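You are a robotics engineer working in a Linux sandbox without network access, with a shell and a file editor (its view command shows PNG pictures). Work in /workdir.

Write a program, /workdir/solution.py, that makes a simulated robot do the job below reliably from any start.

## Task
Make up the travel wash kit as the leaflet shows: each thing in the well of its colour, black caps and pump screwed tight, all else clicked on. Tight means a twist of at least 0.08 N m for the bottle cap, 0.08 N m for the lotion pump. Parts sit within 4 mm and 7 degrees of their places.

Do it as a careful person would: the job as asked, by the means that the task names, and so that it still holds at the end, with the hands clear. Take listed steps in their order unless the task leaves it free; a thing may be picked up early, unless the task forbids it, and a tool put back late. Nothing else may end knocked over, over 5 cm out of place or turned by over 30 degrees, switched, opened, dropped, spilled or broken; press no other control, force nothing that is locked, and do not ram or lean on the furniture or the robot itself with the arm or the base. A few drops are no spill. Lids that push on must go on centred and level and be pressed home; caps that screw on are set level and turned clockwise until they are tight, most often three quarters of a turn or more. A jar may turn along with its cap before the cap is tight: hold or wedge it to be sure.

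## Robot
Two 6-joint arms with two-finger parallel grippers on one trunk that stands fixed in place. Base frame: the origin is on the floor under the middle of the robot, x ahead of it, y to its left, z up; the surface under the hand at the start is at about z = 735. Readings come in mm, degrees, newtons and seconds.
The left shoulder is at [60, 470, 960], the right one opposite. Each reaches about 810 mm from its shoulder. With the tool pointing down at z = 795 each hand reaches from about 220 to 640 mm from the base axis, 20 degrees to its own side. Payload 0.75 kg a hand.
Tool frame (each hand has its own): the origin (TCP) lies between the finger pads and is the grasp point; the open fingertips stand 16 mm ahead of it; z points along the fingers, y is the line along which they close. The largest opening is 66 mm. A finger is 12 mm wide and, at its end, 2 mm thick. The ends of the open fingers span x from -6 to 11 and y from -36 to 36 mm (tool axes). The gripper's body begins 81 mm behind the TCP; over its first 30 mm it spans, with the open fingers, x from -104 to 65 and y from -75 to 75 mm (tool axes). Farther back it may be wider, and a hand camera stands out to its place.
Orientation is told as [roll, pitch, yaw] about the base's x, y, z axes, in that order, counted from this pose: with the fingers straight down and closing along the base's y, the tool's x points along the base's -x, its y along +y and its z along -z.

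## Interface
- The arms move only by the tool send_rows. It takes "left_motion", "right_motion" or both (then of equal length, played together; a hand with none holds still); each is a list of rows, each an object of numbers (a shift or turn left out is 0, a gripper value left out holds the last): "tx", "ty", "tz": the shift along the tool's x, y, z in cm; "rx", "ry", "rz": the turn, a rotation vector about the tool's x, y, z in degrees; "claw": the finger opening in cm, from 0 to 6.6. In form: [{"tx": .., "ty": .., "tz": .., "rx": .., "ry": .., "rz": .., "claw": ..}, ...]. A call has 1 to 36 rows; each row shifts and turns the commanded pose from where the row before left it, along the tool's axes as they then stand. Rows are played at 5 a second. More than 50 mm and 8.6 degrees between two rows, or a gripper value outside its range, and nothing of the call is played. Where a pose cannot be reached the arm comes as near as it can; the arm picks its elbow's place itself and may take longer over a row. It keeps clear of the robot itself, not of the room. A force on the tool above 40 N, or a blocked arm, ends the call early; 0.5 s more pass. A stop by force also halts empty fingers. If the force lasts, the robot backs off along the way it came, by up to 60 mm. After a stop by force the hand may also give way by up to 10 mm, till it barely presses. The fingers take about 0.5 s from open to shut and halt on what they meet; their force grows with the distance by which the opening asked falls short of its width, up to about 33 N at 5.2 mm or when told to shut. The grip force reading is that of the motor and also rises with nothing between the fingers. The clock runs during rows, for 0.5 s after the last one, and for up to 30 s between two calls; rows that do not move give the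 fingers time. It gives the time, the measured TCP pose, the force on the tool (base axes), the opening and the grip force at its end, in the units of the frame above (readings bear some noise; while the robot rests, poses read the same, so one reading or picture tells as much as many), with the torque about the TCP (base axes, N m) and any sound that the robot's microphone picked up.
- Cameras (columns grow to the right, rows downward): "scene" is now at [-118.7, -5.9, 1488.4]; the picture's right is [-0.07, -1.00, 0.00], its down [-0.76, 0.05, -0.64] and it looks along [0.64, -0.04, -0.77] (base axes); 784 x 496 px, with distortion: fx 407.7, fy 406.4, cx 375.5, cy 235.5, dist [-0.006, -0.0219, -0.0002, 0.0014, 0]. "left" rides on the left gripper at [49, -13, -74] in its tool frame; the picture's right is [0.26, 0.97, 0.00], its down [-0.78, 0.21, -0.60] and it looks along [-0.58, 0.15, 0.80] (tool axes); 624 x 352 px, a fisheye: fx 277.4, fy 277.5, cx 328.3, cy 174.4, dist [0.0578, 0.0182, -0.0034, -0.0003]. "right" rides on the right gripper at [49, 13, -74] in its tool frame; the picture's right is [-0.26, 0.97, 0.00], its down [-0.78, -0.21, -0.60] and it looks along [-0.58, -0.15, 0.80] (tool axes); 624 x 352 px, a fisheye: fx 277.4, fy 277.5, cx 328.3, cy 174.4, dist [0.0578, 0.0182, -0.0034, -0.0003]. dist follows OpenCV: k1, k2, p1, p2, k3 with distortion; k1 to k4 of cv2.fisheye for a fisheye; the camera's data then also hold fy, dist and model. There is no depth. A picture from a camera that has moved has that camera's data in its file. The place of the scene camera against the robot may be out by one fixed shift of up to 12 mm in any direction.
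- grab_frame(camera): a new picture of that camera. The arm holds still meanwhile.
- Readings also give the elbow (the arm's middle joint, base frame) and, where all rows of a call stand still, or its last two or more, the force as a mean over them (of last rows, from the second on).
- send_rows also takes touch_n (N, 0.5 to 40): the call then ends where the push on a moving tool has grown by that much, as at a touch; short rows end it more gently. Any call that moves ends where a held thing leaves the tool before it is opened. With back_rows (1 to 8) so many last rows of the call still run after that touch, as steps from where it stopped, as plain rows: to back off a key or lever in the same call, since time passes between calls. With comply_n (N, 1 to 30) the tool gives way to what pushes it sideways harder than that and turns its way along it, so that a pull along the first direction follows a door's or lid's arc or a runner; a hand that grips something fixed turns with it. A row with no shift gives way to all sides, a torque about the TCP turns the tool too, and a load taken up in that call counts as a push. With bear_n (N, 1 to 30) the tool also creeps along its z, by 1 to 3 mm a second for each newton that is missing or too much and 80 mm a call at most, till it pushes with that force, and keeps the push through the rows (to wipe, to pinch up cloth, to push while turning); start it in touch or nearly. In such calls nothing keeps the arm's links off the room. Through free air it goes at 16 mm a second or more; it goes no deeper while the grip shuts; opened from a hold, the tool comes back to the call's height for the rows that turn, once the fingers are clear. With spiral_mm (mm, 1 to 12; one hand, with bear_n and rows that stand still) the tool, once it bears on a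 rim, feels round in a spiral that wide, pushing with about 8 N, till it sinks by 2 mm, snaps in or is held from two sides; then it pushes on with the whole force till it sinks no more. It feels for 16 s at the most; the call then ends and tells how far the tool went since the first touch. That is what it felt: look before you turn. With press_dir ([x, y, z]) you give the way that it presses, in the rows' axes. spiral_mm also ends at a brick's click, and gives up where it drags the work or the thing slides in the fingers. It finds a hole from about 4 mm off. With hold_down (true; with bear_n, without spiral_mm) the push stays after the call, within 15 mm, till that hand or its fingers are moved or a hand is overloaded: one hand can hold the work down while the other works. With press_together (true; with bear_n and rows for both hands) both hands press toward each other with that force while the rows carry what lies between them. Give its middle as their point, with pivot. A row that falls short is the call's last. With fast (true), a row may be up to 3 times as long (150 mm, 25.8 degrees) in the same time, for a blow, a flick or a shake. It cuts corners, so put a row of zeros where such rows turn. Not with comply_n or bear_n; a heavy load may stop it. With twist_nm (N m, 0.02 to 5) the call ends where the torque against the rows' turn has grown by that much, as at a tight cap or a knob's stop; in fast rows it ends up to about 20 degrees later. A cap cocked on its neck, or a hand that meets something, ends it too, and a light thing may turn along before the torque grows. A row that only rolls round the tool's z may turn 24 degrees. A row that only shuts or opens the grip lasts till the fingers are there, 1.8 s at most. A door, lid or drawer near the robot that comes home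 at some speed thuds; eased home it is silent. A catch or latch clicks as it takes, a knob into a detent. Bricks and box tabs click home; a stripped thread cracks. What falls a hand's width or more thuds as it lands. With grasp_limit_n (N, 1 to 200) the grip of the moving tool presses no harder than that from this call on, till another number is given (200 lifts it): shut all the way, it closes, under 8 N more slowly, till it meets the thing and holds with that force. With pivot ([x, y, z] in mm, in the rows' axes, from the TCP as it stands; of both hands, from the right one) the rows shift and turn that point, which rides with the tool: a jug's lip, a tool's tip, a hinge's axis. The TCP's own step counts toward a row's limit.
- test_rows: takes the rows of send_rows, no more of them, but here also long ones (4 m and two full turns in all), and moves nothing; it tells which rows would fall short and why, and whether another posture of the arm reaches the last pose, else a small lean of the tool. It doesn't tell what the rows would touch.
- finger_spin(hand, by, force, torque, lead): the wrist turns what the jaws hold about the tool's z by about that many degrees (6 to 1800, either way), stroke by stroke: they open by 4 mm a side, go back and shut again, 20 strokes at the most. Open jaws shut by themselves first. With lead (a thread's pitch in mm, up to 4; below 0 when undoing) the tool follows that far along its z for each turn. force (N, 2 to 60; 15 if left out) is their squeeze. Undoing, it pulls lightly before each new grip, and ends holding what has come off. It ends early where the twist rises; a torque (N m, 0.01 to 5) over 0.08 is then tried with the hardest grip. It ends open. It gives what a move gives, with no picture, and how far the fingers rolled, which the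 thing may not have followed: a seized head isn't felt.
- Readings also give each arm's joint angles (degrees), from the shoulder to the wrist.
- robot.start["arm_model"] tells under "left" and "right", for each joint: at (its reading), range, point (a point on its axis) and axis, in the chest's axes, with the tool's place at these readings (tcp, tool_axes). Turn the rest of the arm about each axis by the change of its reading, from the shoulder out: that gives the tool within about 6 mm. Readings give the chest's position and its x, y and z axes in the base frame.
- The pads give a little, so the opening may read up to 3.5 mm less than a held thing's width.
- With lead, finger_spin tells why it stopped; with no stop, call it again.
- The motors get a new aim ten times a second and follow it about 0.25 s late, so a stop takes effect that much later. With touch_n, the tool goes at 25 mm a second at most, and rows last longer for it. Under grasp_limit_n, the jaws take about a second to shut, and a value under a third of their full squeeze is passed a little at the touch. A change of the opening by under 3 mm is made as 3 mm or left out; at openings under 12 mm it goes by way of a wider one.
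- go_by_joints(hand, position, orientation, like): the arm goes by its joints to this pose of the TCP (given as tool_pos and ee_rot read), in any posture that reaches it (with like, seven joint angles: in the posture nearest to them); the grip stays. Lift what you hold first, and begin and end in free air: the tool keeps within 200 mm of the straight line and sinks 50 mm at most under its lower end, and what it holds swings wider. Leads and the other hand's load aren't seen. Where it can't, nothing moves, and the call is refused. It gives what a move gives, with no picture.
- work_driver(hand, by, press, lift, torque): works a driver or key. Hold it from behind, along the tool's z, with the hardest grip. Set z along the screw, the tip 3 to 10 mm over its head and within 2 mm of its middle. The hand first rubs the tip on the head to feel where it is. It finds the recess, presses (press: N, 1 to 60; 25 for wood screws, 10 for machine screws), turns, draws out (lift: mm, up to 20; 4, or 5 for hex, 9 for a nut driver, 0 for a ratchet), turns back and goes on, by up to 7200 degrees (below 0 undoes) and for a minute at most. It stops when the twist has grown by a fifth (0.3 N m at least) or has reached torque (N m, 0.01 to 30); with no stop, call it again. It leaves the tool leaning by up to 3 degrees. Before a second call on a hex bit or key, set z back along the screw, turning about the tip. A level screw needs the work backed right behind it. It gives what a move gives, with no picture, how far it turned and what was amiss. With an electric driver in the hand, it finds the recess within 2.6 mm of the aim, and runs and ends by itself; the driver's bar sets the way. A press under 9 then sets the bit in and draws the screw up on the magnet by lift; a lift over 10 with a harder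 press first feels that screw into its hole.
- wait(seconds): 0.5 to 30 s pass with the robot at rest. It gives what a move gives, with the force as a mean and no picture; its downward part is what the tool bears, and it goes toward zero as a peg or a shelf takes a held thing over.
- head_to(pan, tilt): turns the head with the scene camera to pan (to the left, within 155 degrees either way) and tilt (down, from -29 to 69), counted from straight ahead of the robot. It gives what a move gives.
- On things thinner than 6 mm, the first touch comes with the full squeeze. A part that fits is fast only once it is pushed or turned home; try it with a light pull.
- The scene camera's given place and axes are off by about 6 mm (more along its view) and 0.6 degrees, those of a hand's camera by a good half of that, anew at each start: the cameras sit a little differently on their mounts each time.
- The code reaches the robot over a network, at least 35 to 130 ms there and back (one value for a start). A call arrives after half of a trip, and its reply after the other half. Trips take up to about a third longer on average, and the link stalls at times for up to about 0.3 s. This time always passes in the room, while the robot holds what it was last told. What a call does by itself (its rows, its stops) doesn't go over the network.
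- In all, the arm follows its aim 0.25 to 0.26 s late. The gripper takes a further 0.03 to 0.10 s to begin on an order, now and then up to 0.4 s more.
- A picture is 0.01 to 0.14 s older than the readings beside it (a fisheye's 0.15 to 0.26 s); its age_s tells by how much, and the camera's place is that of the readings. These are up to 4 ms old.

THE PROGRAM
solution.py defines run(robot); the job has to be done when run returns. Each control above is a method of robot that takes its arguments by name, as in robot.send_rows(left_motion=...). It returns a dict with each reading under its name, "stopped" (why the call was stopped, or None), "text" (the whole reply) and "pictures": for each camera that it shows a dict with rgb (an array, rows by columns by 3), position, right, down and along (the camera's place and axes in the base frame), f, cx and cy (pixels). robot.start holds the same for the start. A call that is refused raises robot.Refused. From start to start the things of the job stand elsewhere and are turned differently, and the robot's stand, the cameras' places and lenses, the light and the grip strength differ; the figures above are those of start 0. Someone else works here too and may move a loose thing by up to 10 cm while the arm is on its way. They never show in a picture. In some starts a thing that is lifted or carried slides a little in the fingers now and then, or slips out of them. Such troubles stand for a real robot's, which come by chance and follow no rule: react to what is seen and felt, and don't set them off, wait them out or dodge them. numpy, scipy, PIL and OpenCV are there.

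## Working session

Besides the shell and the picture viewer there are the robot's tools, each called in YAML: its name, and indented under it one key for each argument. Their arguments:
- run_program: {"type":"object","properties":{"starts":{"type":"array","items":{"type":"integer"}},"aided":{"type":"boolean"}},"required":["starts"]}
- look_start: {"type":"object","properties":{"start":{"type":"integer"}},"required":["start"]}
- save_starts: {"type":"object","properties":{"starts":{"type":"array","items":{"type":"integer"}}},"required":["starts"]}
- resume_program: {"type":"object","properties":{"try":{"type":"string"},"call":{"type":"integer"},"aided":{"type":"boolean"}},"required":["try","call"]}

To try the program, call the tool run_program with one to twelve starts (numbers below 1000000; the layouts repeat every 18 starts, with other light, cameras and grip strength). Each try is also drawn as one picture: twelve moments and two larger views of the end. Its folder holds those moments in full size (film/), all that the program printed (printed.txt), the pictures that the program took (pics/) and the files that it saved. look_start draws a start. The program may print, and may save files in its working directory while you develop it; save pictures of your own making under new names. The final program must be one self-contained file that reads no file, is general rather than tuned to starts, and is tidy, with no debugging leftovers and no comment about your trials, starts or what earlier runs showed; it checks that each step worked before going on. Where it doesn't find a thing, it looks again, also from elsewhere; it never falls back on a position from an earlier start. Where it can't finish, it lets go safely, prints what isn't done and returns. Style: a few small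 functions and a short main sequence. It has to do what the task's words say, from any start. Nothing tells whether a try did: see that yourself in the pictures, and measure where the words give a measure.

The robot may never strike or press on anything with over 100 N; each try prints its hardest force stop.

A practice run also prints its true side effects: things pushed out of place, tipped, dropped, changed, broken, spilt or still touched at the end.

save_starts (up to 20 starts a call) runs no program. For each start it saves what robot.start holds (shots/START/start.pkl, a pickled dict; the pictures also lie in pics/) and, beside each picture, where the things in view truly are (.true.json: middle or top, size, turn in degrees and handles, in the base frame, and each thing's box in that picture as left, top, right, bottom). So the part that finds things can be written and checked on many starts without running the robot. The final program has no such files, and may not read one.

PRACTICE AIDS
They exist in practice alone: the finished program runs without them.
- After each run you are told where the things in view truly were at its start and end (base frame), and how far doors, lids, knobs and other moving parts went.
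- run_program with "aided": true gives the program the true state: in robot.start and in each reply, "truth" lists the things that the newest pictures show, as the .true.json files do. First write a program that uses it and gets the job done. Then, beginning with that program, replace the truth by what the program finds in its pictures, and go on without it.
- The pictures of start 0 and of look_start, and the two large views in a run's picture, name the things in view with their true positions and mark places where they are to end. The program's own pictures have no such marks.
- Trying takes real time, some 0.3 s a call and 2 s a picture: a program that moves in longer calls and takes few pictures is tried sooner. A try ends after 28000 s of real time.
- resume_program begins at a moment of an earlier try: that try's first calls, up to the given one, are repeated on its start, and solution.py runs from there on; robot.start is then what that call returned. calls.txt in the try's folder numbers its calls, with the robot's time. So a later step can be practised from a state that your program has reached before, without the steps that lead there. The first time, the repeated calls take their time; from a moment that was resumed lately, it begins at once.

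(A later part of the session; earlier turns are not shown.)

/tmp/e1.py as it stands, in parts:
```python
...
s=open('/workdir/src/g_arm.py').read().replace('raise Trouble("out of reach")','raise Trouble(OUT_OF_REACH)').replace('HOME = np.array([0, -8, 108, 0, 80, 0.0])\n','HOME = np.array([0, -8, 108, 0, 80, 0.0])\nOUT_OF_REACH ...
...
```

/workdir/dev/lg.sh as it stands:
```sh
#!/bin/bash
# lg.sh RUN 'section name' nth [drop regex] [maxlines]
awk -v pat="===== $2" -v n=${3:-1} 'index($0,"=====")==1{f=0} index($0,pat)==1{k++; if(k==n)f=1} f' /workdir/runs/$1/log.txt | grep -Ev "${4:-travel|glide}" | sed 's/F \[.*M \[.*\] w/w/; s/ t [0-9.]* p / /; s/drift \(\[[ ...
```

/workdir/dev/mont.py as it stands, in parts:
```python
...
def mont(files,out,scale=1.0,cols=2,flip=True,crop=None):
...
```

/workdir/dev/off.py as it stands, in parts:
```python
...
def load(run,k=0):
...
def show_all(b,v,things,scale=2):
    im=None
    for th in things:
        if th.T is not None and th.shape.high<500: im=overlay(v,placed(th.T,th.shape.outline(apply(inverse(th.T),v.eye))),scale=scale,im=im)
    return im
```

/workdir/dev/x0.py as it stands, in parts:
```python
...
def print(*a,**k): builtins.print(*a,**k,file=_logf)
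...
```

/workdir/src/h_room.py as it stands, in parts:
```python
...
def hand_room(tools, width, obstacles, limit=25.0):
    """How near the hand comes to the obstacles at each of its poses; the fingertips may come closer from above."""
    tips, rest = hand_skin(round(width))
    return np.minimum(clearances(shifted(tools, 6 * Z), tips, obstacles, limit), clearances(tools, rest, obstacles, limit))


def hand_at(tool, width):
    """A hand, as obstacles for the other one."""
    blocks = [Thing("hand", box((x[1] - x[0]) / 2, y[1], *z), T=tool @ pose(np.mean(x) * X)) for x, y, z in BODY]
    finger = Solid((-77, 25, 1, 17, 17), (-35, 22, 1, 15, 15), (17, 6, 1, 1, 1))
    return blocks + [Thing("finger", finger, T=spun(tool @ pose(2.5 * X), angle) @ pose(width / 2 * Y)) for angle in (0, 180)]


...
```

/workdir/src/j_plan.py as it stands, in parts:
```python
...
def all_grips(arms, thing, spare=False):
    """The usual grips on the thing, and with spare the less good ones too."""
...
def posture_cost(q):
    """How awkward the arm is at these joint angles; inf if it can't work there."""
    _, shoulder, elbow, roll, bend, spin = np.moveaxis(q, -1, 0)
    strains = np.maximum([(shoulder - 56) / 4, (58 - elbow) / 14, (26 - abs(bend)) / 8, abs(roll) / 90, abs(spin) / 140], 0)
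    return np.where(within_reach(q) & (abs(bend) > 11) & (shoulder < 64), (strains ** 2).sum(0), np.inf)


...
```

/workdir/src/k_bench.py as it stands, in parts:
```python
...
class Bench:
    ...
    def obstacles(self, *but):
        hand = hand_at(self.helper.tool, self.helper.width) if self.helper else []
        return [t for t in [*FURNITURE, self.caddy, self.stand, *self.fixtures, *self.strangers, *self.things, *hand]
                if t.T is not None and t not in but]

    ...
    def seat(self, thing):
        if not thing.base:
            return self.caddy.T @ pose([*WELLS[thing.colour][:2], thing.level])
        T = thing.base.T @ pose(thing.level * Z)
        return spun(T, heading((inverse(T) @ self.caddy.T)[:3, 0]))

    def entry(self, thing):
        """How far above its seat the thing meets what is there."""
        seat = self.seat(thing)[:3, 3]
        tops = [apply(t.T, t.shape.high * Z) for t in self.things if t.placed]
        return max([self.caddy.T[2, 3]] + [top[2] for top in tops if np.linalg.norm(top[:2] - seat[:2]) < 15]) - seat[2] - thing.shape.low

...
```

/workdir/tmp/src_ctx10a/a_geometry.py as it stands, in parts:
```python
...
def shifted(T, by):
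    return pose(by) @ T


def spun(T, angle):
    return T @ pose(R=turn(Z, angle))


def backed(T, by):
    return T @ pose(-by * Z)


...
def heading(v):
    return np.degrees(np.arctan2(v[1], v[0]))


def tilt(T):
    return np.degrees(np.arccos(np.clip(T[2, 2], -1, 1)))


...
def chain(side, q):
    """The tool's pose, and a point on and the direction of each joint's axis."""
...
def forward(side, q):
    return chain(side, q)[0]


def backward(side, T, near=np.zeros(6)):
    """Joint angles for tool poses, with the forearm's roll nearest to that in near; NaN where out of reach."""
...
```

```bash
cd /workdir && bash dev/lg.sh 030_start81 'shampoo bottle' 1 'glide miss|\^o' 70
```

```text
===== shampoo bottle t 204.7 call 110 real 220
 travel right share 0/0 spare 1.0 needed 25.0 rows 12
 caddy [-0.03 -0. 0.01] [ 0.01 -0. -0. ] 0.93 436
 travel left share 0/0 spare 1.0 needed 25.0 rows 22
 see shampoo bottle [-0.06 0.19 0.2 ] [-0.02 -0.13 -0.71] 0.97 218
 plan shampoo bottle 4.9 left 42 w 34 49 -162 -90 [494.25 -17.18 741.02] True
 travel left share 0/0 spare 1.0 needed 25.0 rows 10
 see shampoo bottle [ 0.02 -0.62 0.77] [-0.63 -0.37 -0.14] 0.96 173
 see shampoo bottle [ 0.02 -0.71 0.37] [-0.62 -0.34 -0.37] 0.96 212
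 see shampoo bottle [-0.33 -0.13 1.01] [ 0.2 -0.03 -0.64] 0.89 179
 gripped [653.65 227.26 796.19] err [ 1.92 -1.56 0.29] [1.05 0.19 0.21] w 33.2 33.0 
 see shampoo bottle [-0.3 0.42 0.43] [ 1.17 0.68 -0.1 ] 0.76 135
 see shampoo bottle [-0.1 0.08 -0.22] [ 0.95 0.63 -0.1 ] 0.79 142
 travel left share 0/0.3 spare 1.0 needed 25.0 rows 37
 see shampoo bottle [-0.22 -0.04 -0.03] [-0.2 0.64 0.1 ] 0.83 156
 caddy [ 0.5 -0.01 -0.03] [-0.01 0. -0.06] 0.95 20
 caddy [-1.11 2.72 -0.01] [ 0. -0. -3.55] 0.74 14
 caddy [ 1.92 -2.02 -0.01] [-0. 0. 2.62] 0.68 13
 travel right share 0/0 spare 1.0 needed 25.0 rows 21
 caddy [-0.14 -0.45 -0.07] [-0.11 0. 0. ] 1.0 335
 travel right share 0/1 spare -25.3 needed 23.2 rows 34
shampoo bottle: no free way for the hand
 travel left share 0/1 spare -47.6 needed -15.6 rows 29
 recover: no free way for the hand
 down 0.0 [489.78 -19.11 886.87] err [-0.7 0.58 -8.57] [0.31 0.3 0.04] w 33.2 32.9 
 down 0.0 [490.12 -20.43 881.85] err [ -0.36 -0.74 -13.58] [-0. 0.23 -0.03] w 33.2 32.9 
 down 0.0 [489.58 -19.28 876. ] err [ -0.89 0.42 -19.43] [0.07 0.25 0.01] w 33.2 33.1 
 down 0.0 [489.76 -19.69 868.96] err [ -0.72 0. -26.48] [ 0.15 0.36 -0.03] w 33.2 32.3 
 down 0.0 [489.7 -20.42 863.73] err [ -0.77 -0.72 -31.7 ] [-0.02 0.28 -0.08] w 33.2 32.9 
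 down 0.0 [489.97 -20.74 858.1 ] err [ -0.51 -1.04 -37.33] [-0.1 0.29 -0.15] w 33.2 32.9 
 down 0.0 [489.54 -20.26 853.36] err [ -0.94 -0.57 -42.07] [-0.1 0.31 -0.07] w 33.2 33.2 
 down 0.0 [489.63 -20.56 848.13] err [ -0.85 -0.87 -47.3 ] [ 0.06 0.41 -0.14] w 33.2 33.4 
 down 0.0 [490.79 -19.79 844.62] err [ 0.32 -0.1 -50.82] [-0.03 0.33 -0.22] w 33.2 32.3 
 down 0.0 [490.08 -18.41 838.76] err [ -0.4 1.28 -56.67] [ 0.21 0.43 -0.24] w 33.2 32.6 
 down 0.0 [491.02 -18.84 833.94] err [ 0.54 0.85 -61.49] [-0.12 0.27 -0.11] w 33.2 33.1 
 down 0.0 [490.52 -18.44 826.89] err [ 0.04 1.25 -68.54] [ 0.2 0.46 -0.16] w 33.2 33.1 
 down 0.0 [491.28 -18.76 826.3 ] err [ 0.8 0.93 -69.14] [ 0.26 0.16 -0.3 ] w 33.2 33.2 
 down 0.5 [491.76 -18.98 826.2 ] err [ 1.28 0.72 -69.24] [ 0.26 -0.03 -0.31] w 33.2 32.8 
 down 1.2 [492.15 -19.09 826.4 ] err [ 1.68 0.61 -69.04] [ 0.48 -0.24 -0.31] w 33.2 33.3 
 travel left share 0/0 spare 1.0 needed 25.0 rows 27
 travel right share 0/0 spare 1.0 needed 25.0 rows 20
 caddy [0.36 0.22 0.07] [ 0.1 0.01 -0.21] 0.92 430
 search shampoo bottle NONE
 search shampoo bottle NONE
 travel left share 0/0 spare 1.0 needed 25.0 rows 13
 travel left share 0/0 spare 1.0 needed 25.0 rows 10
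 travel left share 0/0 spare 1.0 needed 25.0 rows 9
 travel left share 0/0 spare 1.0 needed 25.0 rows 10
 travel left share 0/0 spare 1.0 needed 25.0 rows 27
 travel right share 0/0 spare 1.0 needed 25.0 rows 9
 travel right share 0/0 spare 1.0 needed 25.0 rows 10
 search shampoo bottle NONE
 search shampoo bottle NONE
shampoo bottle: it is nowhere to be seen
 travel right share 0/0 spare 1.0 needed 25.0 rows 11
 caddy [ 0. 0. -0.01] [-0. -0. 0.] 0.92 429
 travel left share 0/0 spare 1.0 needed 25.0 rows 13
 travel left share 0/0 spare 1.0 needed 25.0 rows 10
 travel left share 0/0 spare 1.0 needed 25.0 rows 9
 travel left share 0/0 spare 1.0 needed 25.0 rows 10
 travel left share 0/0 spare 1.0 needed 25.0 rows 27
 travel right share 0/0 spare 1.0 needed 25.0 rows 9
 travel right share 0/0 spare 1.0 needed 25.0 rows 10
 search shampoo bottle NONE
 search shampoo bottle NONE
shampoo bottle: it is nowhere to be seen
 travel right share 0/0 spare 1.0 needed 25.0 rows 11
 caddy [ 0.01 -0.01 -0. ] [ 0. -0. -0.02] 0.92 430
 travel left share 0/0 spare 1.0 needed 25.0 rows 13
```

```bash
cd /workdir && grep -h -B2 "out of reach" runs/030_*/log.txt | cut -c1-230; echo; grep -h "spare -" runs/030_*/log.txt runs/029_*/log.txt runs/028_*/log.txt | awk '$6<-5' | sort | uniq -c | head -30; cat src/a_geometry.py
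```

```text
      caddy [ 0.14  0.12 -0.27] [ 0.01 -0.   -0.02] 1.0 369
   travel right share 160/1 spare 1.0 needed 25.0 rows 42
      TEXT 157 right hand out of reach, approached as far as the arm can: row 6 (row 6: the arm would meet the other arm; short by 10.0 mm and 1.0 degrees)
--
   down 1.9 t 327.6 p [538.48  68.28 854.26] err [ -0.92   1.83 -43.82] [0.65 0.61 0.11] F [-4.5  5.2  1. ] M [-0.05  0.08  0.03] w 33.3 32.9 
   down 1.4 t 328.6 p [539.58  67.56 850.74] err [  0.18   1.11 -47.34] [0.84 0.81 0.17] F [-15.8  15.5   0.4] M [-0.2  -0.14 -0.05] w 33.3 33.4 
      TEXT 175 left hand out of reach, approached as far as the arm can: row 3 (row 3: the arm would meet the other arm; short by 3.0 mm and 0.0 degrees)
   down 1.0 t 329.7 p [539.69  67.47 850.94] err [  0.28   1.01 -47.14] [0.84 0.81 0.17] F [-7.4  8.4 -0.1] M [ 0.04 -0.02  0.01] w 33.3 32.6 
      TEXT 176 left hand out of reach, approached as far as the arm can: row 1 (row 1: the arm would meet the other arm; short by 4.0 mm and 0.0 degrees)
--
conditioner bottle: the hand met something
   travel left share 0/0.15 spare 1.0 needed 25.0 rows 18
      TEXT 419 left hand out of reach, approached as far as the arm can: row 14 (row 14: the arm can't take that pose from this posture; short by 5.0 mm and 0.0 degrees)
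--
   travel right share 0/0 spare 1.0 needed 23.1 rows 9
   travel right share 0/0.15 spare 1.0 needed 22.9 rows 20
      TEXT 1708 right hand out of reach, approached as far as the arm can: row 21 (row 21: the arm would meet the robot's body; short by 3.0 mm and 0.0 degrees)
--
      glide miss [-0.48 -1.   -2.08] drift [ 0.09 -1.52 -2.47] [-1.  1.  1. -1. -1.  1.]
   travel left share 0/1 spare -2.8 needed 25.0 rows 44
      TEXT 343 left hand out of reach, approached as far as the arm can: row 10 (row 10: the arm would meet the other arm; short by 7.0 mm and 1.0 degrees)
--
   down 0.0 t 680.9 p [592.99 -82.95 832.08] err [ -0.84  -0.18 -49.87] [-0.2   0.37  0.27] F [-2.4 -3.3  3.3] M [-0.01  0.08 -0.03] w 33.4 30.6 
   down 0.0 t 682.1 p [592.8  -82.95 831.27] err [ -1.04  -0.18 -50.67] [-0.2   0.47  0.26] F [-1.6 -1.5  3.1] M [-0.09  0.2  -0.08] w 33.4 30.7 
      TEXT 357 right hand out of reach, approached as far as the arm can: row 1 (row 1: the arm would meet the other arm; short by 3.0 mm and 0.0 degrees)
   down 0.4 t 682.9 p [592.8  -82.95 831.27] err [ -1.04  -0.18 -50.67] [-0.2   0.47  0.26] F [-1.4 -1.6  1.8] M [-0.07  0.19 -0.1 ] w 33.4 31.2 
      TEXT 358 left hand out of reach, approached as far as the arm can: row 1 (row 1: the arm would meet the other arm; short by 4.0 mm and 0.0 degrees)
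      TEXT 360 left hand out of reach, approached as far as the arm can: row 1 (row 1: the arm would meet the other arm; short by 16.0 mm and 2.0 degrees)
===== lotion bottle t 689.6 call 363 real 702
   travel left share 0/0 spare 1.0 needed 25.0 rows 27
      TEXT 364 left hand out of reach, approached as far as the arm can: row 3 (row 3: the arm would meet the other arm; short by 16.0 mm and 2.0 degrees)
--
  plan brush cover 7.7 right 42 w 22 37 45 178 [485.9  -69.62 806.5 ] True
   travel right share 0/0.15 spare 1.0 needed 25.0 rows 37
      TEXT 1699 right hand out of reach, approached as far as the arm can: row 29 (row 29: the arm can't take that pose from this posture; short by 3.0 mm and 2.0 degrees)

      1    travel left share 0/1 spare -47.6 needed -15.6 rows 29
      1    travel left share 0/1 spare -48.8 needed -15.5 rows 39
      1    travel left share 0/1 spare -5.2 needed 24.9 rows 39
      1    travel right share 0/1 spare -25.3 needed 23.2 rows 34
      1    travel right share 0/1 spare -49.0 needed -15.5 rows 40
      1    travel right share 0/1 spare -5.4 needed 24.5 rows 42
"""Makes up the travel wash kit in the order of its leaflet.

Lengths are in mm, angles in degrees, forces in N; poses are 4 x 4 matrices in the base frame.
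"""
import collections
import contextlib
import copy
import functools
import itertools
from dataclasses import dataclass, replace

import cv2
import numpy as np
from scipy.optimize import least_squares
from scipy.spatial.transform import Rotation

TABLE_Z = 735.0
X, Y, Z = np.eye(3)
inverse = np.linalg.inv


# ---------------------------------------------------------------- poses

def pose(p=(0, 0, 0), R=np.eye(3)):
    T = np.eye(4)
    T[:3, :3], T[:3, 3] = R, p
    return T


def turn(axis, angle):
    x, y, z = axis
    K = np.array([[0, -z, y], [z, 0, -x], [-y, x, 0]])
    a = np.radians(angle)
    return np.eye(3) + np.sin(a) * K + (1 - np.cos(a)) * K @ K


def from_rotvec(v):
    angle = np.linalg.norm(v)
    return turn(v / angle, angle) if angle > 1e-9 else np.eye(3)


def to_rotvec(R):
    return np.degrees(Rotation.from_matrix(R).as_rotvec())


def apply(T, points):
    return np.asarray(points, float) @ T[:3, :3].T + T[:3, 3]


def shifted(T, by):
    return pose(by) @ T


def spun(T, angle):
    return T @ pose(R=turn(Z, angle))


def backed(T, by):
    return T @ pose(-by * Z)


def nudged(T, step):
    """T shifted by step[:3] and turned about its own origin by step[3:], both in its own axes."""
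    return T @ pose(step[:3], from_rotvec(np.asarray(step[3:6], float)))


def between(A, B, share):
    R = A[:3, :3] @ from_rotvec(to_rotvec(A[:3, :3].T @ B[:3, :3]) * share)
    return pose(A[:3, 3] + share * (B[:3, 3] - A[:3, 3]), R)


def unit(v):
    return v / (np.linalg.norm(v, axis=-1, keepdims=True) + 1e-12)


def heading(v):
    return np.degrees(np.arctan2(v[1], v[0]))


def tilt(T):
    return np.degrees(np.arccos(np.clip(T[2, 2], -1, 1)))


def gap(A, B):
    return np.linalg.norm(A[:3, 3] - B[:3, 3])


# ---------------------------------------------------------------- arm kinematics

SHOULDER = {"left": np.array([60.0, 470, 960]), "right": np.array([60.0, -470, 960])}
UPPER_ARM, FOREARM, HAND, ELBOW_SET = 305.85, 300.05, 199.65, 11.24
JOINT_LOW = np.array([-170, -100, 26, -168, -100, -170])
JOINT_HIGH = np.array([170, 66, 174, 168, 120, 170])
DOWN = np.diag([-1.0, 1, -1])


def hand_axes(yaw, lean=0.0):
    """Tool axes with the fingers leaning from straight down toward the heading yaw."""
    return turn(Z, yaw) @ turn(Y, -lean) @ DOWN


def chain(side, q):
    """The tool's pose, and a point on and the direction of each joint's axis."""
    waist = turn(Z, q[0])
    elbow = SHOULDER[side] + waist @ turn(Y, q[1] + ELBOW_SET)[:, 2] * UPPER_ARM
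    forearm = waist @ turn(Y, q[1] + q[2]) @ turn(Z, q[3])
    wrist = elbow + forearm[:, 2] * FOREARM
    R = forearm @ turn(Y, q[4]) @ turn(Z, q[5])
    points = np.array([SHOULDER[side], SHOULDER[side], elbow, wrist, wrist, wrist])
    axes = np.array([Z, waist[:, 1], waist[:, 1], forearm[:, 2], forearm[:, 1], R[:, 2]])
    return pose(wrist + R[:, 2] * HAND, R), points, axes


def forward(side, q):
    return chain(side, q)[0]


def backward(side, T, near=np.zeros(6)):
    """Joint angles for tool poses, with the forearm's roll nearest to that in near; NaN where out of reach."""
    wrist = T[..., :3, 3] - T[..., :3, 2] * HAND - SHOULDER[side]
    d = np.linalg.norm(wrist, axis=-1)
    d = np.where((60 < d) & (d < UPPER_ARM + FOREARM), d, np.nan)
    waist, slope = np.arctan2(wrist[..., 1], wrist[..., 0]), np.arccos(wrist[..., 2] / d)
    upper = slope - np.arccos((UPPER_ARM ** 2 + d * d - FOREARM ** 2) / (2 * UPPER_ARM * d)) - np.radians(ELBOW_SET)
    fore = slope + np.arccos((FOREARM ** 2 + d * d - UPPER_ARM ** 2) / (2 * FOREARM * d))
    (cw, cf), (sw, sf) = np.cos([waist, fore]), np.sin([waist, fore])
    forearm = np.stack([cw * cf, sw * cf, -sf, -sw, cw, 0 * d, cw * sf, sw * sf, cf], -1).reshape(*d.shape, 3, 3)
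    M = np.moveaxis(forearm @ T[..., :3, :3], (-2, -1), (0, 1))
    rolls = [abs(np.degrees(np.arctan2(s * M[1, 2], s * M[0, 2])) - near[..., 3]) for s in (1, -1)]
    s = np.where(rolls[0] <= rolls[1], 1, -1)
    return np.degrees(np.stack([waist, upper, fore - upper, np.arctan2(s * M[1, 2], s * M[0, 2]),
                                s * np.arccos(np.clip(M[2, 2], -1, 1)), np.arctan2(s * M[2, 1], -s * M[2, 0])], -1))


def within_reach(q):
    return ((q > JOINT_LOW) & (q < JOINT_HIGH)).all(-1)


def joint_torques(side, q, force, at):
    """Torques (N m) that make the arm push with this force at this point."""
    _, points, axes = chain(side, q)
    return np.cross(axes, at - points) @ force / 1000


def weight_torques(side, q):
    """Torques (N m) of a kilogram in the middle of each link."""
    T, points, _ = chain(side, q)
    middles = (points[1:4] + [points[2], points[3], T[:3, 3]]) / 2
    return sum(joint_torques(side, q, -9.81 * Z, m) * (np.arange(6) < n) for m, n in zip(middles, (2, 3, 6)))
```

```bash
cd /workdir && cat src/e_solid.py dev/off.py dev/g5.py
```

```text
# ---------------------------------------------------------------- shapes

class Solid:
    """A stack of rings (z, half width[, corner radius[, half depth, shift along y]]) with a bore (radius, floor z)."""

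    def __init__(self, *rings, bore=None):
        self.rings = np.array([(*r, *(r[1], r[1], 0)[len(r) - 2:]) for r in rings], float)
        self.bore = bore
        self.low, self.high = self.rings[[0, -1], 0]
        self.middle, self.radius = Z * (self.low + self.high) / 2, self.rings[:, 1].max()
        inner = [(self.high, *[bore[0]] * 3, 0), (bore[1], *[bore[0]] * 3, 0)] if bore else []
        rings = np.array([(self.low, 0, 0, 0, 0), *self.rings, *inner, (bore[1] if bore else self.high, 0, 0, 0, 0)])
        z, half, corner, depth, shift = rings.T[..., None]
        a = np.radians(np.arange(3.75, 360, 7.5))
        x = (half - corner) * np.sign(np.cos(a)) + corner * np.cos(a)
        y = (depth - corner) * np.sign(np.sin(a)) + corner * np.sin(a) + shift
        self.corners = V = np.stack([x, y, z + 0 * x], -1)
        W = np.roll(V, -1, 1)
        N = unit(np.cross(W[1:] - V[:-1], V[1:] - W[:-1]))
        around = np.stack([V[1:-1], W[1:-1], N[:-1], N[1:]], 2)
        upward = np.stack([V[1:], V[:-1], np.roll(N, 1, 1), N], 2)
        self.edges = np.vstack([around.reshape(-1, 4, 3), upward.reshape(-1, 4, 3)])

    def distance(self, points):
        """Roughly how far points lie outside; below 0 inside."""
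        z = points[..., 2]
        levels = self.rings[:, 0] + 1e-4 * np.arange(len(self.rings))
        half, corner, depth, shift = (np.interp(z, levels, column) for column in self.rings.T[1:])
        dx, dy = abs(points[..., 0]) - half + corner, abs(points[..., 1] - shift) - depth + corner
        side = np.hypot(np.maximum(dx, 0), np.maximum(dy, 0)) + np.minimum(np.maximum(dx, dy), 0) - corner
        end = np.maximum(self.low - z, z - self.high)
        return np.where((side > 0) & (end > 0), np.hypot(side, end), np.maximum(side, end))

    def outline(self, eye):
        """The contours and sharp rims in sight from eye, as points, directions and outward normals.

        The normals are short where an edge lies in front of the solid itself, and so may not show.
        """
        a, b, n, m = self.edges.swapaxes(0, 1)
        facing = np.sum(n * (eye - a), 1) > 0, np.sum(m * (eye - a), 1) > 0
        convex = np.sum(np.cross(m, n) * (b - a), 1) > 0
        rim = facing[0] & facing[1] & (np.sum(n * m, 1) < 0.2) & convex
        a, b, n, m = self.edges[(facing[0] != facing[1]) | rim].swapaxes(0, 1)
        counts = np.ceil(np.linalg.norm(b - a, axis=1) / 2.5).astype(int)
        index = np.repeat(np.arange(len(a)), counts)
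        share = (np.arange(len(index)) - (np.cumsum(counts) - counts)[index] + 0.5) / counts[index]
        edges = np.stack([a[index] + share[:, None] * (b - a)[index], unit(b - a)[index], unit(n + m)[index]], 1)
        rays = unit(eye - edges[:, :1]) * np.r_[np.geomspace(0.8, 12, 12), 16:72:4][:, None]
        edges[(self.distance(edges[:, :1] - rays) < -0.25).any(1), 2] *= 0.25
        return edges[(self.distance(edges[:, :1] + rays) > -0.25).all(1)]

    def hull(self):
        return self.corners[1:len(self.rings) + 1, ::4].reshape(-1, 3)


def cylinder(radius, height):
    return Solid((0, radius), (height, radius))


def box(half_x, half_y, low, high):
    return Solid((low, half_x, 0.5, half_y), (high, half_x, 0.5, half_y))


def bottle(neck):
    fillet = [(5 - 5 * np.sin(a), 12 + 5 * np.cos(a), 5 * np.cos(a)) for a in np.radians([87, 60, 30, 0])]
    return Solid(*fillet, *[(66 - z, *rest) for z, *rest in fillet[::-1]], (66, neck), (78, neck), bore=(7.1, 60))


def jar(radius, bevel, shoulder, neck, height, bore):
    return Solid((0, radius - bevel), (bevel, radius), (shoulder - bevel, radius), (shoulder, radius - bevel),
                 (shoulder, neck), (height - 0.5, neck), (height, neck - 0.5), bore=(bore, 5))


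def clearances(poses, clusters, obstacles, limit=25.0):
    """For each pose, how near the clusters of points that ride with it come to the obstacles, up to limit."""
    centres = clusters.mean(1)
    radii = 1.2 * np.linalg.norm(clusters - centres[:, None], axis=2).max(1)
    room = np.full(len(poses), limit)
    for thing in obstacles:
        local = inverse(thing.T) @ poses
        R, p = local[:, :3, :3].swapaxes(1, 2), local[:, None, :3, 3]
        near = np.flatnonzero(thing.shape.distance(p[:, 0]) - np.linalg.norm(clusters, axis=2).max() * 1.2 < room)
        i, k = np.nonzero(thing.shape.distance(centres @ R[near] + p[near]) - radii < room[near, None])
        thinness = 2 * max(9.5 - thing.shape.radius, 0)  # a thin thing could pass between the points
        np.minimum.at(room, near[i], thing.shape.distance(clusters[k] @ R[near[i]] + p[near[i]]).min(1) - thinness)
    return room
# offline bench from a run's state.pkl
import sys,pickle; sys.path.insert(0,'/workdir/dev')
from lib import *
class FakeRobot:
    class Refused(Exception): pass
    def __init__(s,start): s.start=start
def load(run,k=0):
    run=sorted(glob.glob(f'/workdir/runs/{run}'))[-1]
    P=pickle.load(open(run+'/state.pkl','rb')); V,_=pickle.load(open(run+'/views.pkl','rb'))
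    st=P['states'][k] if isinstance(k,int) else [s for s in P['states'] if s['tag']==k][0]
    b=Bench(FakeRobot(P['start']))
    b.fixtures=[Thing('leaflet',LEAFLET),Thing('leaflet',LEAFLET),Thing('wall',box(100,2000,0,2000))]
    for t,(n,T,p) in zip([b.caddy,b.stand]+b.fixtures+b.strangers+b.things,st['things']): t.T,t.placed=T,p
    for a,e,g in zip(b.arms,st['errors'],st['grey']): a.errors,a.grey=(e if len(e)==14 else np.r_[e[:6],0,0,e[9:]]),g
    b.scene=mkview(st['scene']); own,other=b.fixtures[:2]
    on_table, aside = TABLE[..., 0] > own.T[0, 3] - 335, other.T[1, 3] - TABLE[..., 1]
    b.ours, b.theirs = on_table & (aside > 170), on_table & (aside < 350)
    b.views=[mkview(v) for v in V]; b.truth=P['start'].get('truth',[]); b.P=P; b.run=run
    for v in b.views:
        a=b.arms[v.side=='right']; v.T=a.camera(v.read,a.errors); v.grey=a.grey
    return b
def show_all(b,v,things,scale=2):
    im=None
    for th in things:
        if th.T is not None and th.shape.high<500: im=overlay(v,placed(th.T,th.shape.outline(apply(inverse(th.T),v.eye))),scale=scale,im=im)
    return im
# offline planning of the whole job from logged set-ups
import sys,re,io,contextlib; sys.path.insert(0,'/workdir/dev')
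from off import *
import lib
for run in sys.argv[1:]:
    b=load(run,0); out=[]; t0=time.time()
    for th in b.things:
        if th.T is None: out.append(th.name+':NONE'); th.T=b.seat(th); th.placed=True; continue
        buf=io.StringIO(); t1=time.time()
        with contextlib.redirect_stdout(buf):
            try:
                for k in range(3):
                    grip,goal,final=plan_carry(b,th); th.T=goal
                    if final: break
                th.placed=True
                if th.fixing=='screw': plan_strokes(b,th)
                else:
                    g=plan_push(b,th); print('  push',g.arm.side[0],round(180-tilt(g.hand)))
            except Trouble as e: print('  FAIL',e); th.T=b.seat(th); th.placed=True
        print(th.name,round(time.time()-t1,1),re.sub(r'\s+',' ',re.sub(r'\[.*?\]','',buf.getvalue().replace(th.name,''))))
```

```bash
cd /workdir && cat > dev/n5.py <<'EOF'
import sys,pickle; sys.path.insert(0,'/workdir/dev')
from off import *
def line(side,q,n=12):
    T,p,_=chain(side,q); pts=[p[1],p[2],p[3],T[:3,3]]
    return np.vstack([np.linspace(a,b,n,endpoint=False) for a,b in zip(pts,pts[1:])])
for run in sys.argv[1:]:
    S=pickle.load(open(f'/workdir/runs/{run}/sent.pkl','rb')); b=load(run,0)
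    cur={}; out=[]
    for k,(side,kind,read,aimq,way,push,w,n) in enumerate(S):
        cur[side]=read
        if len(cur)<2: continue
        L,R=line('left',cur['left']),line('right',cur['right'])
        D=np.linalg.norm(L[:,None]-R,axis=2)
        # up to wrist+100
        Dw=D[:31,:31]; i,j=np.unravel_index(Dw.argmin(),Dw.shape)
        hr=hand_room(forward('left',cur['left'])[None],40,hand_at(forward('right',cur['right']),40),200)[0]
        out.append((round(Dw.min()),int(i),int(j),round(hr),k,side))
    out.sort(); seen=[]
    for o in out:
        if all(abs(o[4]-s[4])>25 for s in seen): seen.append(o)
    print(run,seen[:6])
EOF
python3 dev/n5.py 030_start76 030_start87 030_start81 030_start74 030_start77 030_start86 030_start88 030_start89 030_start90 030_start79; grep -n "TEXT.*other arm" runs/030_start87/log.txt | head -2; bash dev/lg.sh 030_start87 'conditioner bottle' 1 'glide miss|\^o|down' 50
```

```text
030_start76 [(161, 20, 28, 27, 136, 'right'), (176, 24, 30, 30, 183, 'right'), (177, 24, 30, 31, 250, 'right'), (177, 24, 30, 31, 319, 'right'), (188, 22, 30, 54, 105, 'right'), (441, 30, 1, 200, 72, 'left')]
030_start87 [(149, 28, 22, 15, 287, 'left'), (168, 27, 20, 48, 256, 'left'), (199, 30, 25, 36, 134, 'left'), (199, 30, 26, 48, 161, 'left'), (443, 24, 30, 200, 71, 'left'), (473, 27, 30, 200, 11, 'left')]
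030_start81 [(188, 30, 24, 43, 1322, 'left'), (195, 30, 30, 34, 459, 'left'), (198, 30, 30, 31, 110, 'left'), (199, 30, 29, 36, 485, 'left'), (209, 30, 30, 22, 549, 'right'), (210, 30, 30, 23, 577, 'right')]
030_start74 [(176, 30, 30, 13, 1250, 'left'), (177, 30, 30, 14, 1287, 'left'), (177, 30, 30, 15, 1378, 'left'), (178, 30, 30, 14, 1223, 'left'), (178, 30, 30, 15, 1333, 'left'), (183, 30, 30, 21, 1197, 'left')]
030_start77 [(183, 30, 30, 31, 331, 'left'), (186, 30, 24, 44, 1163, 'left'), (188, 30, 30, 32, 357, 'left'), (192, 30, 30, 8, 460, 'right'), (192, 30, 30, 9, 432, 'right'), (194, 30, 30, 21, 784, 'left')]
030_start86 [(192, 30, 24, 41, 1234, 'left'), (197, 30, 24, 40, 1307, 'left'), (198, 30, 24, 41, 1271, 'left'), (198, 30, 25, 39, 396, 'left'), (199, 30, 30, 37, 1346, 'left'), (203, 30, 25, 48, 422, 'left')]
030_start88 [(174, 30, 22, 23, 1156, 'left'), (178, 30, 22, 22, 1184, 'left'), (206, 30, 30, 35, 375, 'left'), (207, 30, 30, 28, 794, 'right'), (208, 30, 30, 26, 759, 'right'), (211, 30, 30, 37, 349, 'left')]
030_start89 [(174, 30, 24, 26, 230, 'left'), (177, 26, 30, 31, 145, 'right'), (193, 30, 30, 18, 469, 'left'), (194, 30, 30, 30, 737, 'left'), (195, 30, 30, 16, 440, 'left'), (195, 30, 30, 29, 683, 'left')]
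030_start90 [(186, 30, 30, 27, 328, 'left'), (197, 30, 30, 13, 626, 'left'), (197, 30, 30, 34, 354, 'left'), (198, 29, 29, 14, 557, 'left'), (198, 30, 30, 39, 1197, 'left'), (200, 29, 29, 16, 598, 'left')]
030_start79 [(188, 30, 30, 19, 1215, 'left'), (191, 30, 25, 32, 1186, 'left'), (198, 30, 30, 17, 428, 'left'), (198, 30, 30, 24, 402, 'left'), (202, 30, 30, 21, 835, 'right'), (202, 30, 30, 36, 529, 'right')]
306:      TEXT 343 left hand out of reach, approached as far as the arm can: row 10 (row 10: the arm would meet the other arm; short by 7.0 mm and 1.0 degrees)
353:      TEXT 357 right hand out of reach, approached as far as the arm can: row 1 (row 1: the arm would meet the other arm; short by 3.0 mm and 0.0 degrees)

===== conditioner bottle t 483.1 call 257 real 501
 travel right share 0/0 spare 1.0 needed 25.0 rows 22
 caddy [-0.11 -0.12 0.13] [-0.01 -0.03 -0.11] 0.91 397
 travel right share 0/0 spare 1.0 needed 25.0 rows 23
 see conditioner bottle [-0.05 -0.01 -0.11] [-0.19 0.22 -0.2 ] 0.83 200
 plan conditioner bottle 5.6 left 0 w 34 49 -147 180 [368. 38. 735.] False
 travel right share 0/0 spare 1.0 needed 25.0 rows 24
 travel left share 0/0 spare 1.0 needed 25.0 rows 21
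 see conditioner bottle [ 0.48 -0.67 0.04] [-0.15 -0.19 -2.04] 0.88 205
 see conditioner bottle [ 0.05 -0.54 0.18] [-0.18 -0.28 -0.64] 0.87 201
 see conditioner bottle [-0.01 -0.77 0.17] [-0.18 -0.11 -1.09] 0.94 216
 gripped [405.18 86.09 793.52] err [-0.63 0.48 -1.35] [-0.07 0.21 -0.12] w 33.4 30.8 
 see conditioner bottle [ 0.22 0.11 -0.56] [ 0.16 -0.14 0.32] 0.89 187
 travel left share 0/0 spare 1.0 needed 25.0 rows 7
 see conditioner bottle [ 0.17 -0.08 0.01] [-0.05 -0.17 -0.03] 0.88 173
 plan conditioner bottle 3.4 right 36 w 34 49 0 -90 [599.77 -87.91 740.98] True
 travel left share 0/0 spare 1.0 needed 10.7 rows 26
 travel right share 0/0 spare 1.0 needed 25.0 rows 24
 see conditioner bottle [ 1.09 -1.13 -0.63] [ 0.13 0.06 -0.06] 0.8 174
 see conditioner bottle [ 1.2 -0.85 -0.96] [ 0.34 -0.3 -1.75] 0.85 196
 see conditioner bottle [ 0.33 -1.13 -0.47] [ 0.72 -0.02 0.58] 0.78 174
 gripped [369.64 31.6 796.73] err [1.02 1.01 0.04] [-0.66 -0.5 -1.25] w 33.4 31.3 
 see conditioner bottle [0.34 0.71 0.64] [-0. -0.18 0.19] 0.63 123
 see conditioner bottle [ 0.13 -11.76 -8.46] [-16.99 -0.07 -0.08] 0.73 123
 SLID
 travel right share 0/0.15 spare 0.8 needed 25.0 rows 32
 see conditioner bottle [ 0.16 -0.09 -0.06] [-0.15 -0.09 -0.02] 0.61 103
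 see conditioner bottle [ 7.81 0.23 11.68] [ 0.57 -15.49 -0.05] 0.87 152
 SLID
 caddy [0.77 0.08 0.09] [-0. 0. -0.01] 1.0 58
 #o 35 blocked
 travel left share 0/0 spare 1.0 needed 25.0 rows 23
 caddy [-0.81 0.08 -0.04] [-0.03 0.01 0.02] 1.0 342
 travel left share 0/0 spare 1.0 needed 25.0 rows 18
 caddy [0.19 0.32 0.01] [ 0.05 -0.04 -0.05] 0.96 327
 travel left share 0/0 spare 1.0 needed 25.0 rows 31
 see conditioner bottle [-0.5 0.43 0.22] [ 0.15 -1.12 -0.02] 0.86 205
 travel left share 160/1 spare 1.0 needed 25.0 rows 44
 caddy [-0.26 -1.19 0.11] [-0.15 0.06 0.09] 0.99 438
 travel left share 160/1 spare 1.0 needed 25.0 rows 45
 caddy [ 0.47 0.9 -0.09] [ 0.11 -0.05 -0.05] 0.97 329
 travel left share 0/0 spare 1.0 needed 25.0 rows 31
 see conditioner bottle [ 0.27 -0.04 0.22] [-0.32 -0.89 -0.1 ] 0.86 202
 travel left share 0/1 spare -2.8 needed 25.0 rows 44
 TEXT 343 left hand out of reach, approached as far as the arm can: row 10 (row 10: the arm would meet the other arm; short by 7.0 mm and 1.0 degrees)
Traceback (most recent call last):
 File "solution.py", line 2113, in whole
 try: assemble(b,t)
 ~~~~~~~~^^^^^
```

```bash
cd /workdir && grep -n -B14 -A4 "meet the robot's body" runs/030_start81/log.txt | cut -c1-200 | grep -v glide; python3 - <<'EOF'
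import sys,pickle; sys.path.insert(0,'/workdir/dev')
from off import *
np.set_printoptions(precision=0,suppress=True)
import glob
for run in sorted(glob.glob('/workdir/runs/030_*')+glob.glob('/workdir/runs/02[89]_*')):
    try: S=pickle.load(open(run+'/sent.pkl','rb'))
    except Exception as e: continue
    out=[]
    for k,(side,kind,read,aimq,way,push,w,n) in enumerate(S):
        T,p,_=chain(side,read); out.append((round(np.hypot(p[3][0],max(abs(p[3][1])-0,0)*0)),k,side,p[3],T[:3,3],read))
    out=[o for o in out if abs(o[3][1])<330]
    out.sort(key=lambda o:o[0]); print(run[-11:],*out[0])
EOF
```

```text
1504-   INSPECT bottle nozzle False [ 0.13 -0.18 -0.12] 0.8
1505-   travel right share 0/0.15 spare 1.0 needed 24.6 rows 16
1506-      caddy [ 0.1   0.66 -0.18] [-0.    0.   -0.02] 0.98 174
1507-      see conditioner bottle [-0.17  0.34 -0.09] [-0.32 -0.29  0.59] 0.88 115
1508-        ^o 221
1509-      see bottle nozzle [ 0.2  -0.26 12.11] [ 0.88  4.06 -0.02] 0.46 109
1510-        ^o 222
1511-   INSPECT bottle nozzle False [ 0.13 -0.18 -0.12] 0.8
1512-bottle nozzle: it is not in its seat
1513-   travel right share 0/0 spare 1.0 needed 25.0 rows 18
1514-      caddy [-0.35 -0.55  0.2 ] [-0.02  0.   -0.01] 0.84 239
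1515-   search bottle nozzle 0.87@228,-414t150 0.76@225,-410t90 
1516-   travel right share 0/0 spare 1.0 needed 23.1 rows 9
1517-   travel right share 0/0.15 spare 1.0 needed 22.9 rows 20
1518:      TEXT 1708 right hand out of reach, approached as far as the arm can: row 21 (row 21: the arm would meet the robot's body; short by 3.0 mm and 0.0 degrees)
1519-Traceback (most recent call last):
1520-  File "solution.py", line 2113, in whole
1521-    try: assemble(b,t)
1522-         ~~~~~~~~^^^^^
028_start60 200 1128 right [ 200. -129.  963.] [368. -20. 958.] [ 68.  26. 116.  42. -59. -27.]
028_start61 193 998 right [ 193.   40. 1034.] [228. 133. 861.] [75. 42. 68. -5. 39.  6.]
028_start62 229 214 right [ 229. -205. 1035.] [ 263. -159.  844.] [ 57.   8. 127.  -2.  29.   5.]
028_start63 193 1217 right [ 193. -222.  988.] [ 342. -120.  904.] [ 62.  12. 136.  43. -38. -21.]
028_start64 212 936 right [ 212.  -94. 1017.] [279. -80. 829.] [ 68.  24. 106. -25.  41.  84.]
028_start65 205 72 left [ 205.  -69. 1112.] [217. -60. 913.] [-75.  46.  46.   4.  89. -47.]
028_start66 204 1252 right [ 204. -161. 1115.] [ 230. -136.  919.] [ 65.   3. 115.  -5.  52.  23.]
028_start67 216 1277 right [ 216. -256.  986.] [ 389. -166.  943.] [ 54.  10. 139.  34. -51. -15.]
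029_start68 169 1019 left [ 169.   70. 1154.] [247.  11. 980.] [-75.  13.  93.  22.  52. -48.]
029_start69 190 1699 right [ 190.  -12. 1066.] [ 306. -171. 1028.] [  74.   30.   84.  -61.  118. -175.]
029_start70 150 465 right [ 150. -112. 1022.] [ 278. -161. 1167.] [  76.   18.  115. -125.  124.  -26.]
029_start71 206 72 left [ 206.  -68. 1110.] [214. -73. 910.] [-75.  46.  47.   2.  85. -47.]
029_start72 169 991 right [ 169. -124. 1425.] [ 183. -119. 1226.] [ 72.  13.  38.  -4. 126.   5.]
029_start73 82 268 right [  82.  -92. 1370.] [ -22. -138. 1206.] [ 87.   9.  57.  38. 125. -50.]
030_start74 201 71 left [ 201.  -68. 1106.] [217. -59. 908.] [-75.  46.  48.   5.  88. -48.]
030_start75 199 132 right [199.  71. 981.] [325. 150. 847.] [ 76.  54.  57. -50.  42.  72.]
030_start76 207 104 right [207.  23. 999.] [373. -19. 896.] [ 73.  43.  74. -63.  74. -14.]
030_start77 218 1303 left [ 218.   82. 1114.] [217.  77. 915.] [-68.  16.  96.  -1.  66. -51.]
030_start79 192 995 right [ 192.   38. 1033.] [228. 131. 860.] [75. 42. 69. -5. 39.  6.]
030_start81 179 1320 left [ 179.   45. 1154.] [256. -11. 979.] [-74.  18.  86.  21.  55. -46.]
030_start86 173 1401 right [ 173. -104.  888.] [366. -90. 839.] [ 73.  40. 111.  78. -68. -30.]
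030_start87 220 112 right [ 220.   41. 1024.] [303. 141. 872.] [ 73.  45.  65. -27.  34.  42.]
030_start88 195 155 right [ 195.   42. 1000.] [262. 157. 850.] [ 75.  46.  69. -23.  26.  33.]
030_start89 191 334 left [191. 305. 949.] [324. 261. 807.] [-52.  14. 150. -46. -32.  21.]
030_start90 193 1042 left [ 193.  229. 1025.] [249. 293. 845.] [ -61.    4.  136.   30.   53. -130.]
030_start91 177 127 right [ 177.    8. 1011.] [287.  66. 855.] [ 76.  38.  82. -45.  41.  67.]
```

```bash
cd /workdir && bash dev/lg.sh 030_start79 'pump cover' 1 'glide miss|\^o|down' 40; cat dev/g4.py; ls runs/030_start79 | grep -v '^o[0-9]'
```

```text
===== pump cover t 1678.3 call 1055 real 2295
 travel right share 0/0 spare 1.0 needed 25.0 rows 21
 caddy [-0.32 -0.26 0.21] [ 0.02 0.01 -0.07] 0.91 326
pump cover: no grip reaches both it and its place
 caddy [-0. 0.01 0.01] [ 0. 0. -0.] 0.91 326
pump cover: no grip reaches both it and its place
 caddy [-0.03 0.01 -0. ] [-0. 0. -0.] 0.91 326
pump cover: no grip reaches both it and its place
 caddy [ 0.01 -0. -0. ] [0. 0. 0.01] 0.91 326
pump cover: no grip reaches both it and its place
pump cover: given up
# why a plan fails: g4.py S index
import sys,re,io,contextlib; sys.path.insert(0,'/workdir/dev')
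argv=sys.argv; sys.argv=['','h']; exec(open('/workdir/dev/g2.py').read())
def bench_at(S,k):
    b=from21(int(S)) if int(S)<27 else load(f'022_start{S}')
    f=f'/workdir/tmp/found{S}.pkl'
    try: Ts=pickle.load(open(f,'rb'))
    except Exception:
        for t in b.things+b.strangers+[b.stand]: t.T=None
        with contextlib.redirect_stdout(io.StringIO()): b.search(b.things+b.strangers,b.views[12:18])
        Ts=[t.T for t in b.things+b.strangers+[b.stand]]; pickle.dump(Ts,open(f,'wb'))
    for t,T in zip(b.things+b.strangers+[b.stand],Ts): t.T=T
    for t in b.things[:k]: t.T=b.seat(t); t.placed=True
    return b
def explain(b,th):
    obs=b.obstacles(th); grips=all_grips(b,th)
    print(th.name,'at',th.middle,'x',round(heading(th.T[:3,0])),'axis',th.T[:3,2],'caddy',b.caddy.T[:3,3],round(heading(b.caddy.T[:3,0])))
    for tag,T,rise in (('take',th.T,50),):
        out=[]
        for g in grips:
            tools=np.array([spun(T,a) for a in th.alike])@g.hand; series=np.stack([tools,shifted(tools,rise*Z),backed(tools,25),backed(tools,55)])
            pc=posture_cost(backward(g.arm.side,series,backward(g.arm.side,tools))).max(0); ok=pc<30
            if not ok.any(): continue
            R=np.array([[hand_room(s[ok],g.opening,[o]) for s in series] for o in obs]); k=R.min((0,1)).argmax(); o,sn=np.unravel_index(R[:,:,k].argmin(),R.shape[:2])
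            if R[o,sn,k]>-12: out.append(f'[{g.arm.side[0]}{180-tilt(g.hand):.0f}/{g.opening} pc{pc[ok][k]:.1f} {obs[o].name[:10]}#{sn} {R[o,sn,k]:.0f}]')
        print('  ',tag,*out)
if __name__=='__main__':
    pics=[]
    for a in argv[1:]:
        S,k=map(int,a.split(':')); b=bench_at(S,k); print('==',S); explain(b,b.things[k])
        pics.append(show_all(b,b.scene,[b.things[k],b.stand]+b.fixtures[:2])[300:700,280:1220])
    mont(pics,'/workdir/tmp/m.png',1,2,flip=False)
calls.txt
film
film.png
log.pkl
log.txt
pics
printed.txt
sent.pkl
solution.py
state.pkl
views.pkl
```

```bash
cd /workdir && cat > dev/g6.py <<'EOF'
# why a plan fails: g6.py RUN 'thing tag' index
import sys; sys.path.insert(0,'/workdir/dev')
from off import *
def explain(b,th):
    obs=b.obstacles(th); grips=all_grips(b.arms,th,True)
    print(th.name,'at',th.middle,'x',round(heading(th.T[:3,0])),'axis',th.T[:3,2],'caddy',b.caddy.T[:3,3],round(heading(b.caddy.T[:3,0])))
    for tag,T,rise in (('take',th.T,50),('put',b.seat(th),b.entry(th)+30)):
        out=[]
        for g in grips:
            tools=np.array([spun(T,a) for a in th.alike])@g.hand; series=np.stack([tools,shifted(tools,rise*Z),backed(tools,25),backed(tools,55)])
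            pc=posture_cost(backward(g.arm.side,series,backward(g.arm.side,tools))).max(0); ok=pc<30
            if not ok.any(): continue
            R=np.array([[hand_room(s[ok],g.opening,[o]) for s in series] for o in obs]); k=R.min((0,1)).argmax(); o,sn=np.unravel_index(R[:,:,k].argmin(),R.shape[:2])
            if R[o,sn,k]>-12: out.append(f'[{g.arm.side[0]}{180-tilt(g.hand):.0f}/{g.opening} pc{pc[ok][k]:.1f} {obs[o].name[:10]}#{sn} {R[o,sn,k]:.0f}]')
        print('  ',tag,*out[:40])
if __name__=='__main__':
    b=load(sys.argv[1],sys.argv[2]); th=b.things[int(sys.argv[3])]; explain(b,th)
    mont([show_all(b,b.scene,[th,b.stand]+b.fixtures[:2])[200:700,380:1320]],'/workdir/tmp/m.png',1,1,flip=False)
EOF
python3 dev/g6.py 030_start79 'pump cover' 8
```

```text
pump cover at [ 634.37 -260.63  745.74] x 0 axis [-0.  0.  1.] caddy [489.34 -12.7  766.81] -91
   take [r12/46 pc1.3 leaflet#0 -8] [r18/46 pc0.1 toothbrush#0 -7] [r24/46 pc0.2 toothbrush#2 -2] [r30/46 pc0.1 toothbrush#0 -6] [r36/46 pc0.7 toothbrush#0 -5] [r42/46 pc2.7 toothbrush#0 -8] [r48/46 pc3.5 toothbrush#0 -9] [r54/46 pc5.1 toothbrush#0 -8] [r12/39 pc1.3 leaflet#0 -8] [r18/39 pc0.1 toothbrush#0 -7] [r24/39 pc0.2 toothbrush#2 -2] [r30/39 pc0.3 toothbrush#2 -6] [r36/39 pc0.7 toothbrush#0 -5] [r42/39 pc0.9 stand#0 -7] [r48/39 pc1.2 stand#0 -8] [r54/39 pc5.1 toothbrush#0 -8] [r60/39 pc3.0 stand#0 -12] [r12/46 pc1.1 leaflet#0 -8] [r18/46 pc0.0 toothbrush#0 -6] [r24/46 pc0.2 leaflet#0 -1] [r30/46 pc0.4 leaflet#0 -6] [r36/46 pc0.6 toothbrush#0 -6] [r42/46 pc0.8 toothbrush#0 -6] [r48/46 pc3.0 toothbrush#0 -9] [r54/46 pc4.4 toothbrush#0 -8] [r12/39 pc1.1 leaflet#0 -8] [r18/39 pc0.0 toothbrush#0 -6] [r24/39 pc0.2 leaflet#0 -1] [r30/39 pc0.4 toothbrush#0 -5] [r36/39 pc0.6 toothbrush#0 -6] [r42/39 pc0.8 toothbrush#0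 -6] [r48/39 pc1.1 stand#0 -8] [r54/39 pc4.4 toothbrush#0 -8]
   put [l42/46 pc4.9 lotion pum#0 16] [l48/46 pc5.7 lotion pum#0 16] [l54/46 pc3.0 lotion pum#0 16] [l60/46 pc2.4 lotion pum#0 16] [l66/46 pc2.8 bottle cap#0 15] [l72/46 pc3.1 bottle cap#0 13] [l42/39 pc4.9 lotion pum#0 12] [l48/39 pc5.7 lotion pum#0 12] [l54/39 pc3.0 lotion pum#0 12] [l60/39 pc2.4 lotion pum#0 13] [l66/39 pc2.8 lotion pum#0 13] [l72/39 pc3.1 lotion pum#0 13] [l42/46 pc4.7 lotion pum#0 16] [l48/46 pc5.4 lotion pum#0 16] [l54/46 pc2.6 lotion pum#0 16] [l60/46 pc2.1 lotion pum#0 16] [l66/46 pc2.4 lotion pum#0 16] [l72/46 pc2.7 bottle cap#0 16] [l42/39 pc4.7 lotion pum#0 12] [l48/39 pc5.4 lotion pum#0 12] [l54/39 pc2.6 lotion pum#0 12] [l60/39 pc2.1 lotion pum#0 13] [l66/39 pc2.4 lotion pum#0 13] [l72/39 pc2.7 lotion pum#0 13] [r6/46 pc4.3 lotion pum#0 16] [r12/46 pc0.8 lotion pum#0 16] [r18/46 pc0.1 lotion pum#0 16] [r24/46 pc0.1 lotion pum#0 16] [r30/46 pc0.2 lotion pum#0 16] [r36/46 pc0.3 lotion pum#0 16] [r42/46 pc0.6 lotion pum#0 16] [r48/46 pc1.2 lotion pum#0 16] [r54/46 pc1.5 lotion pum#0 16] [r60/46 pc1.0 lotion pum#0 16] [r66/46 pc0.6 lotion pum#0 16] [r72/46 pc0.4 lotion pum#0 16] [r6/39 pc4.3 lotion pum#0 12] [r12/39 pc0.8 lotion pum#0 13] [r18/39 pc0.1 lotion pum#0 13] [r24/39 pc0.1 lotion pum#0 13]
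```

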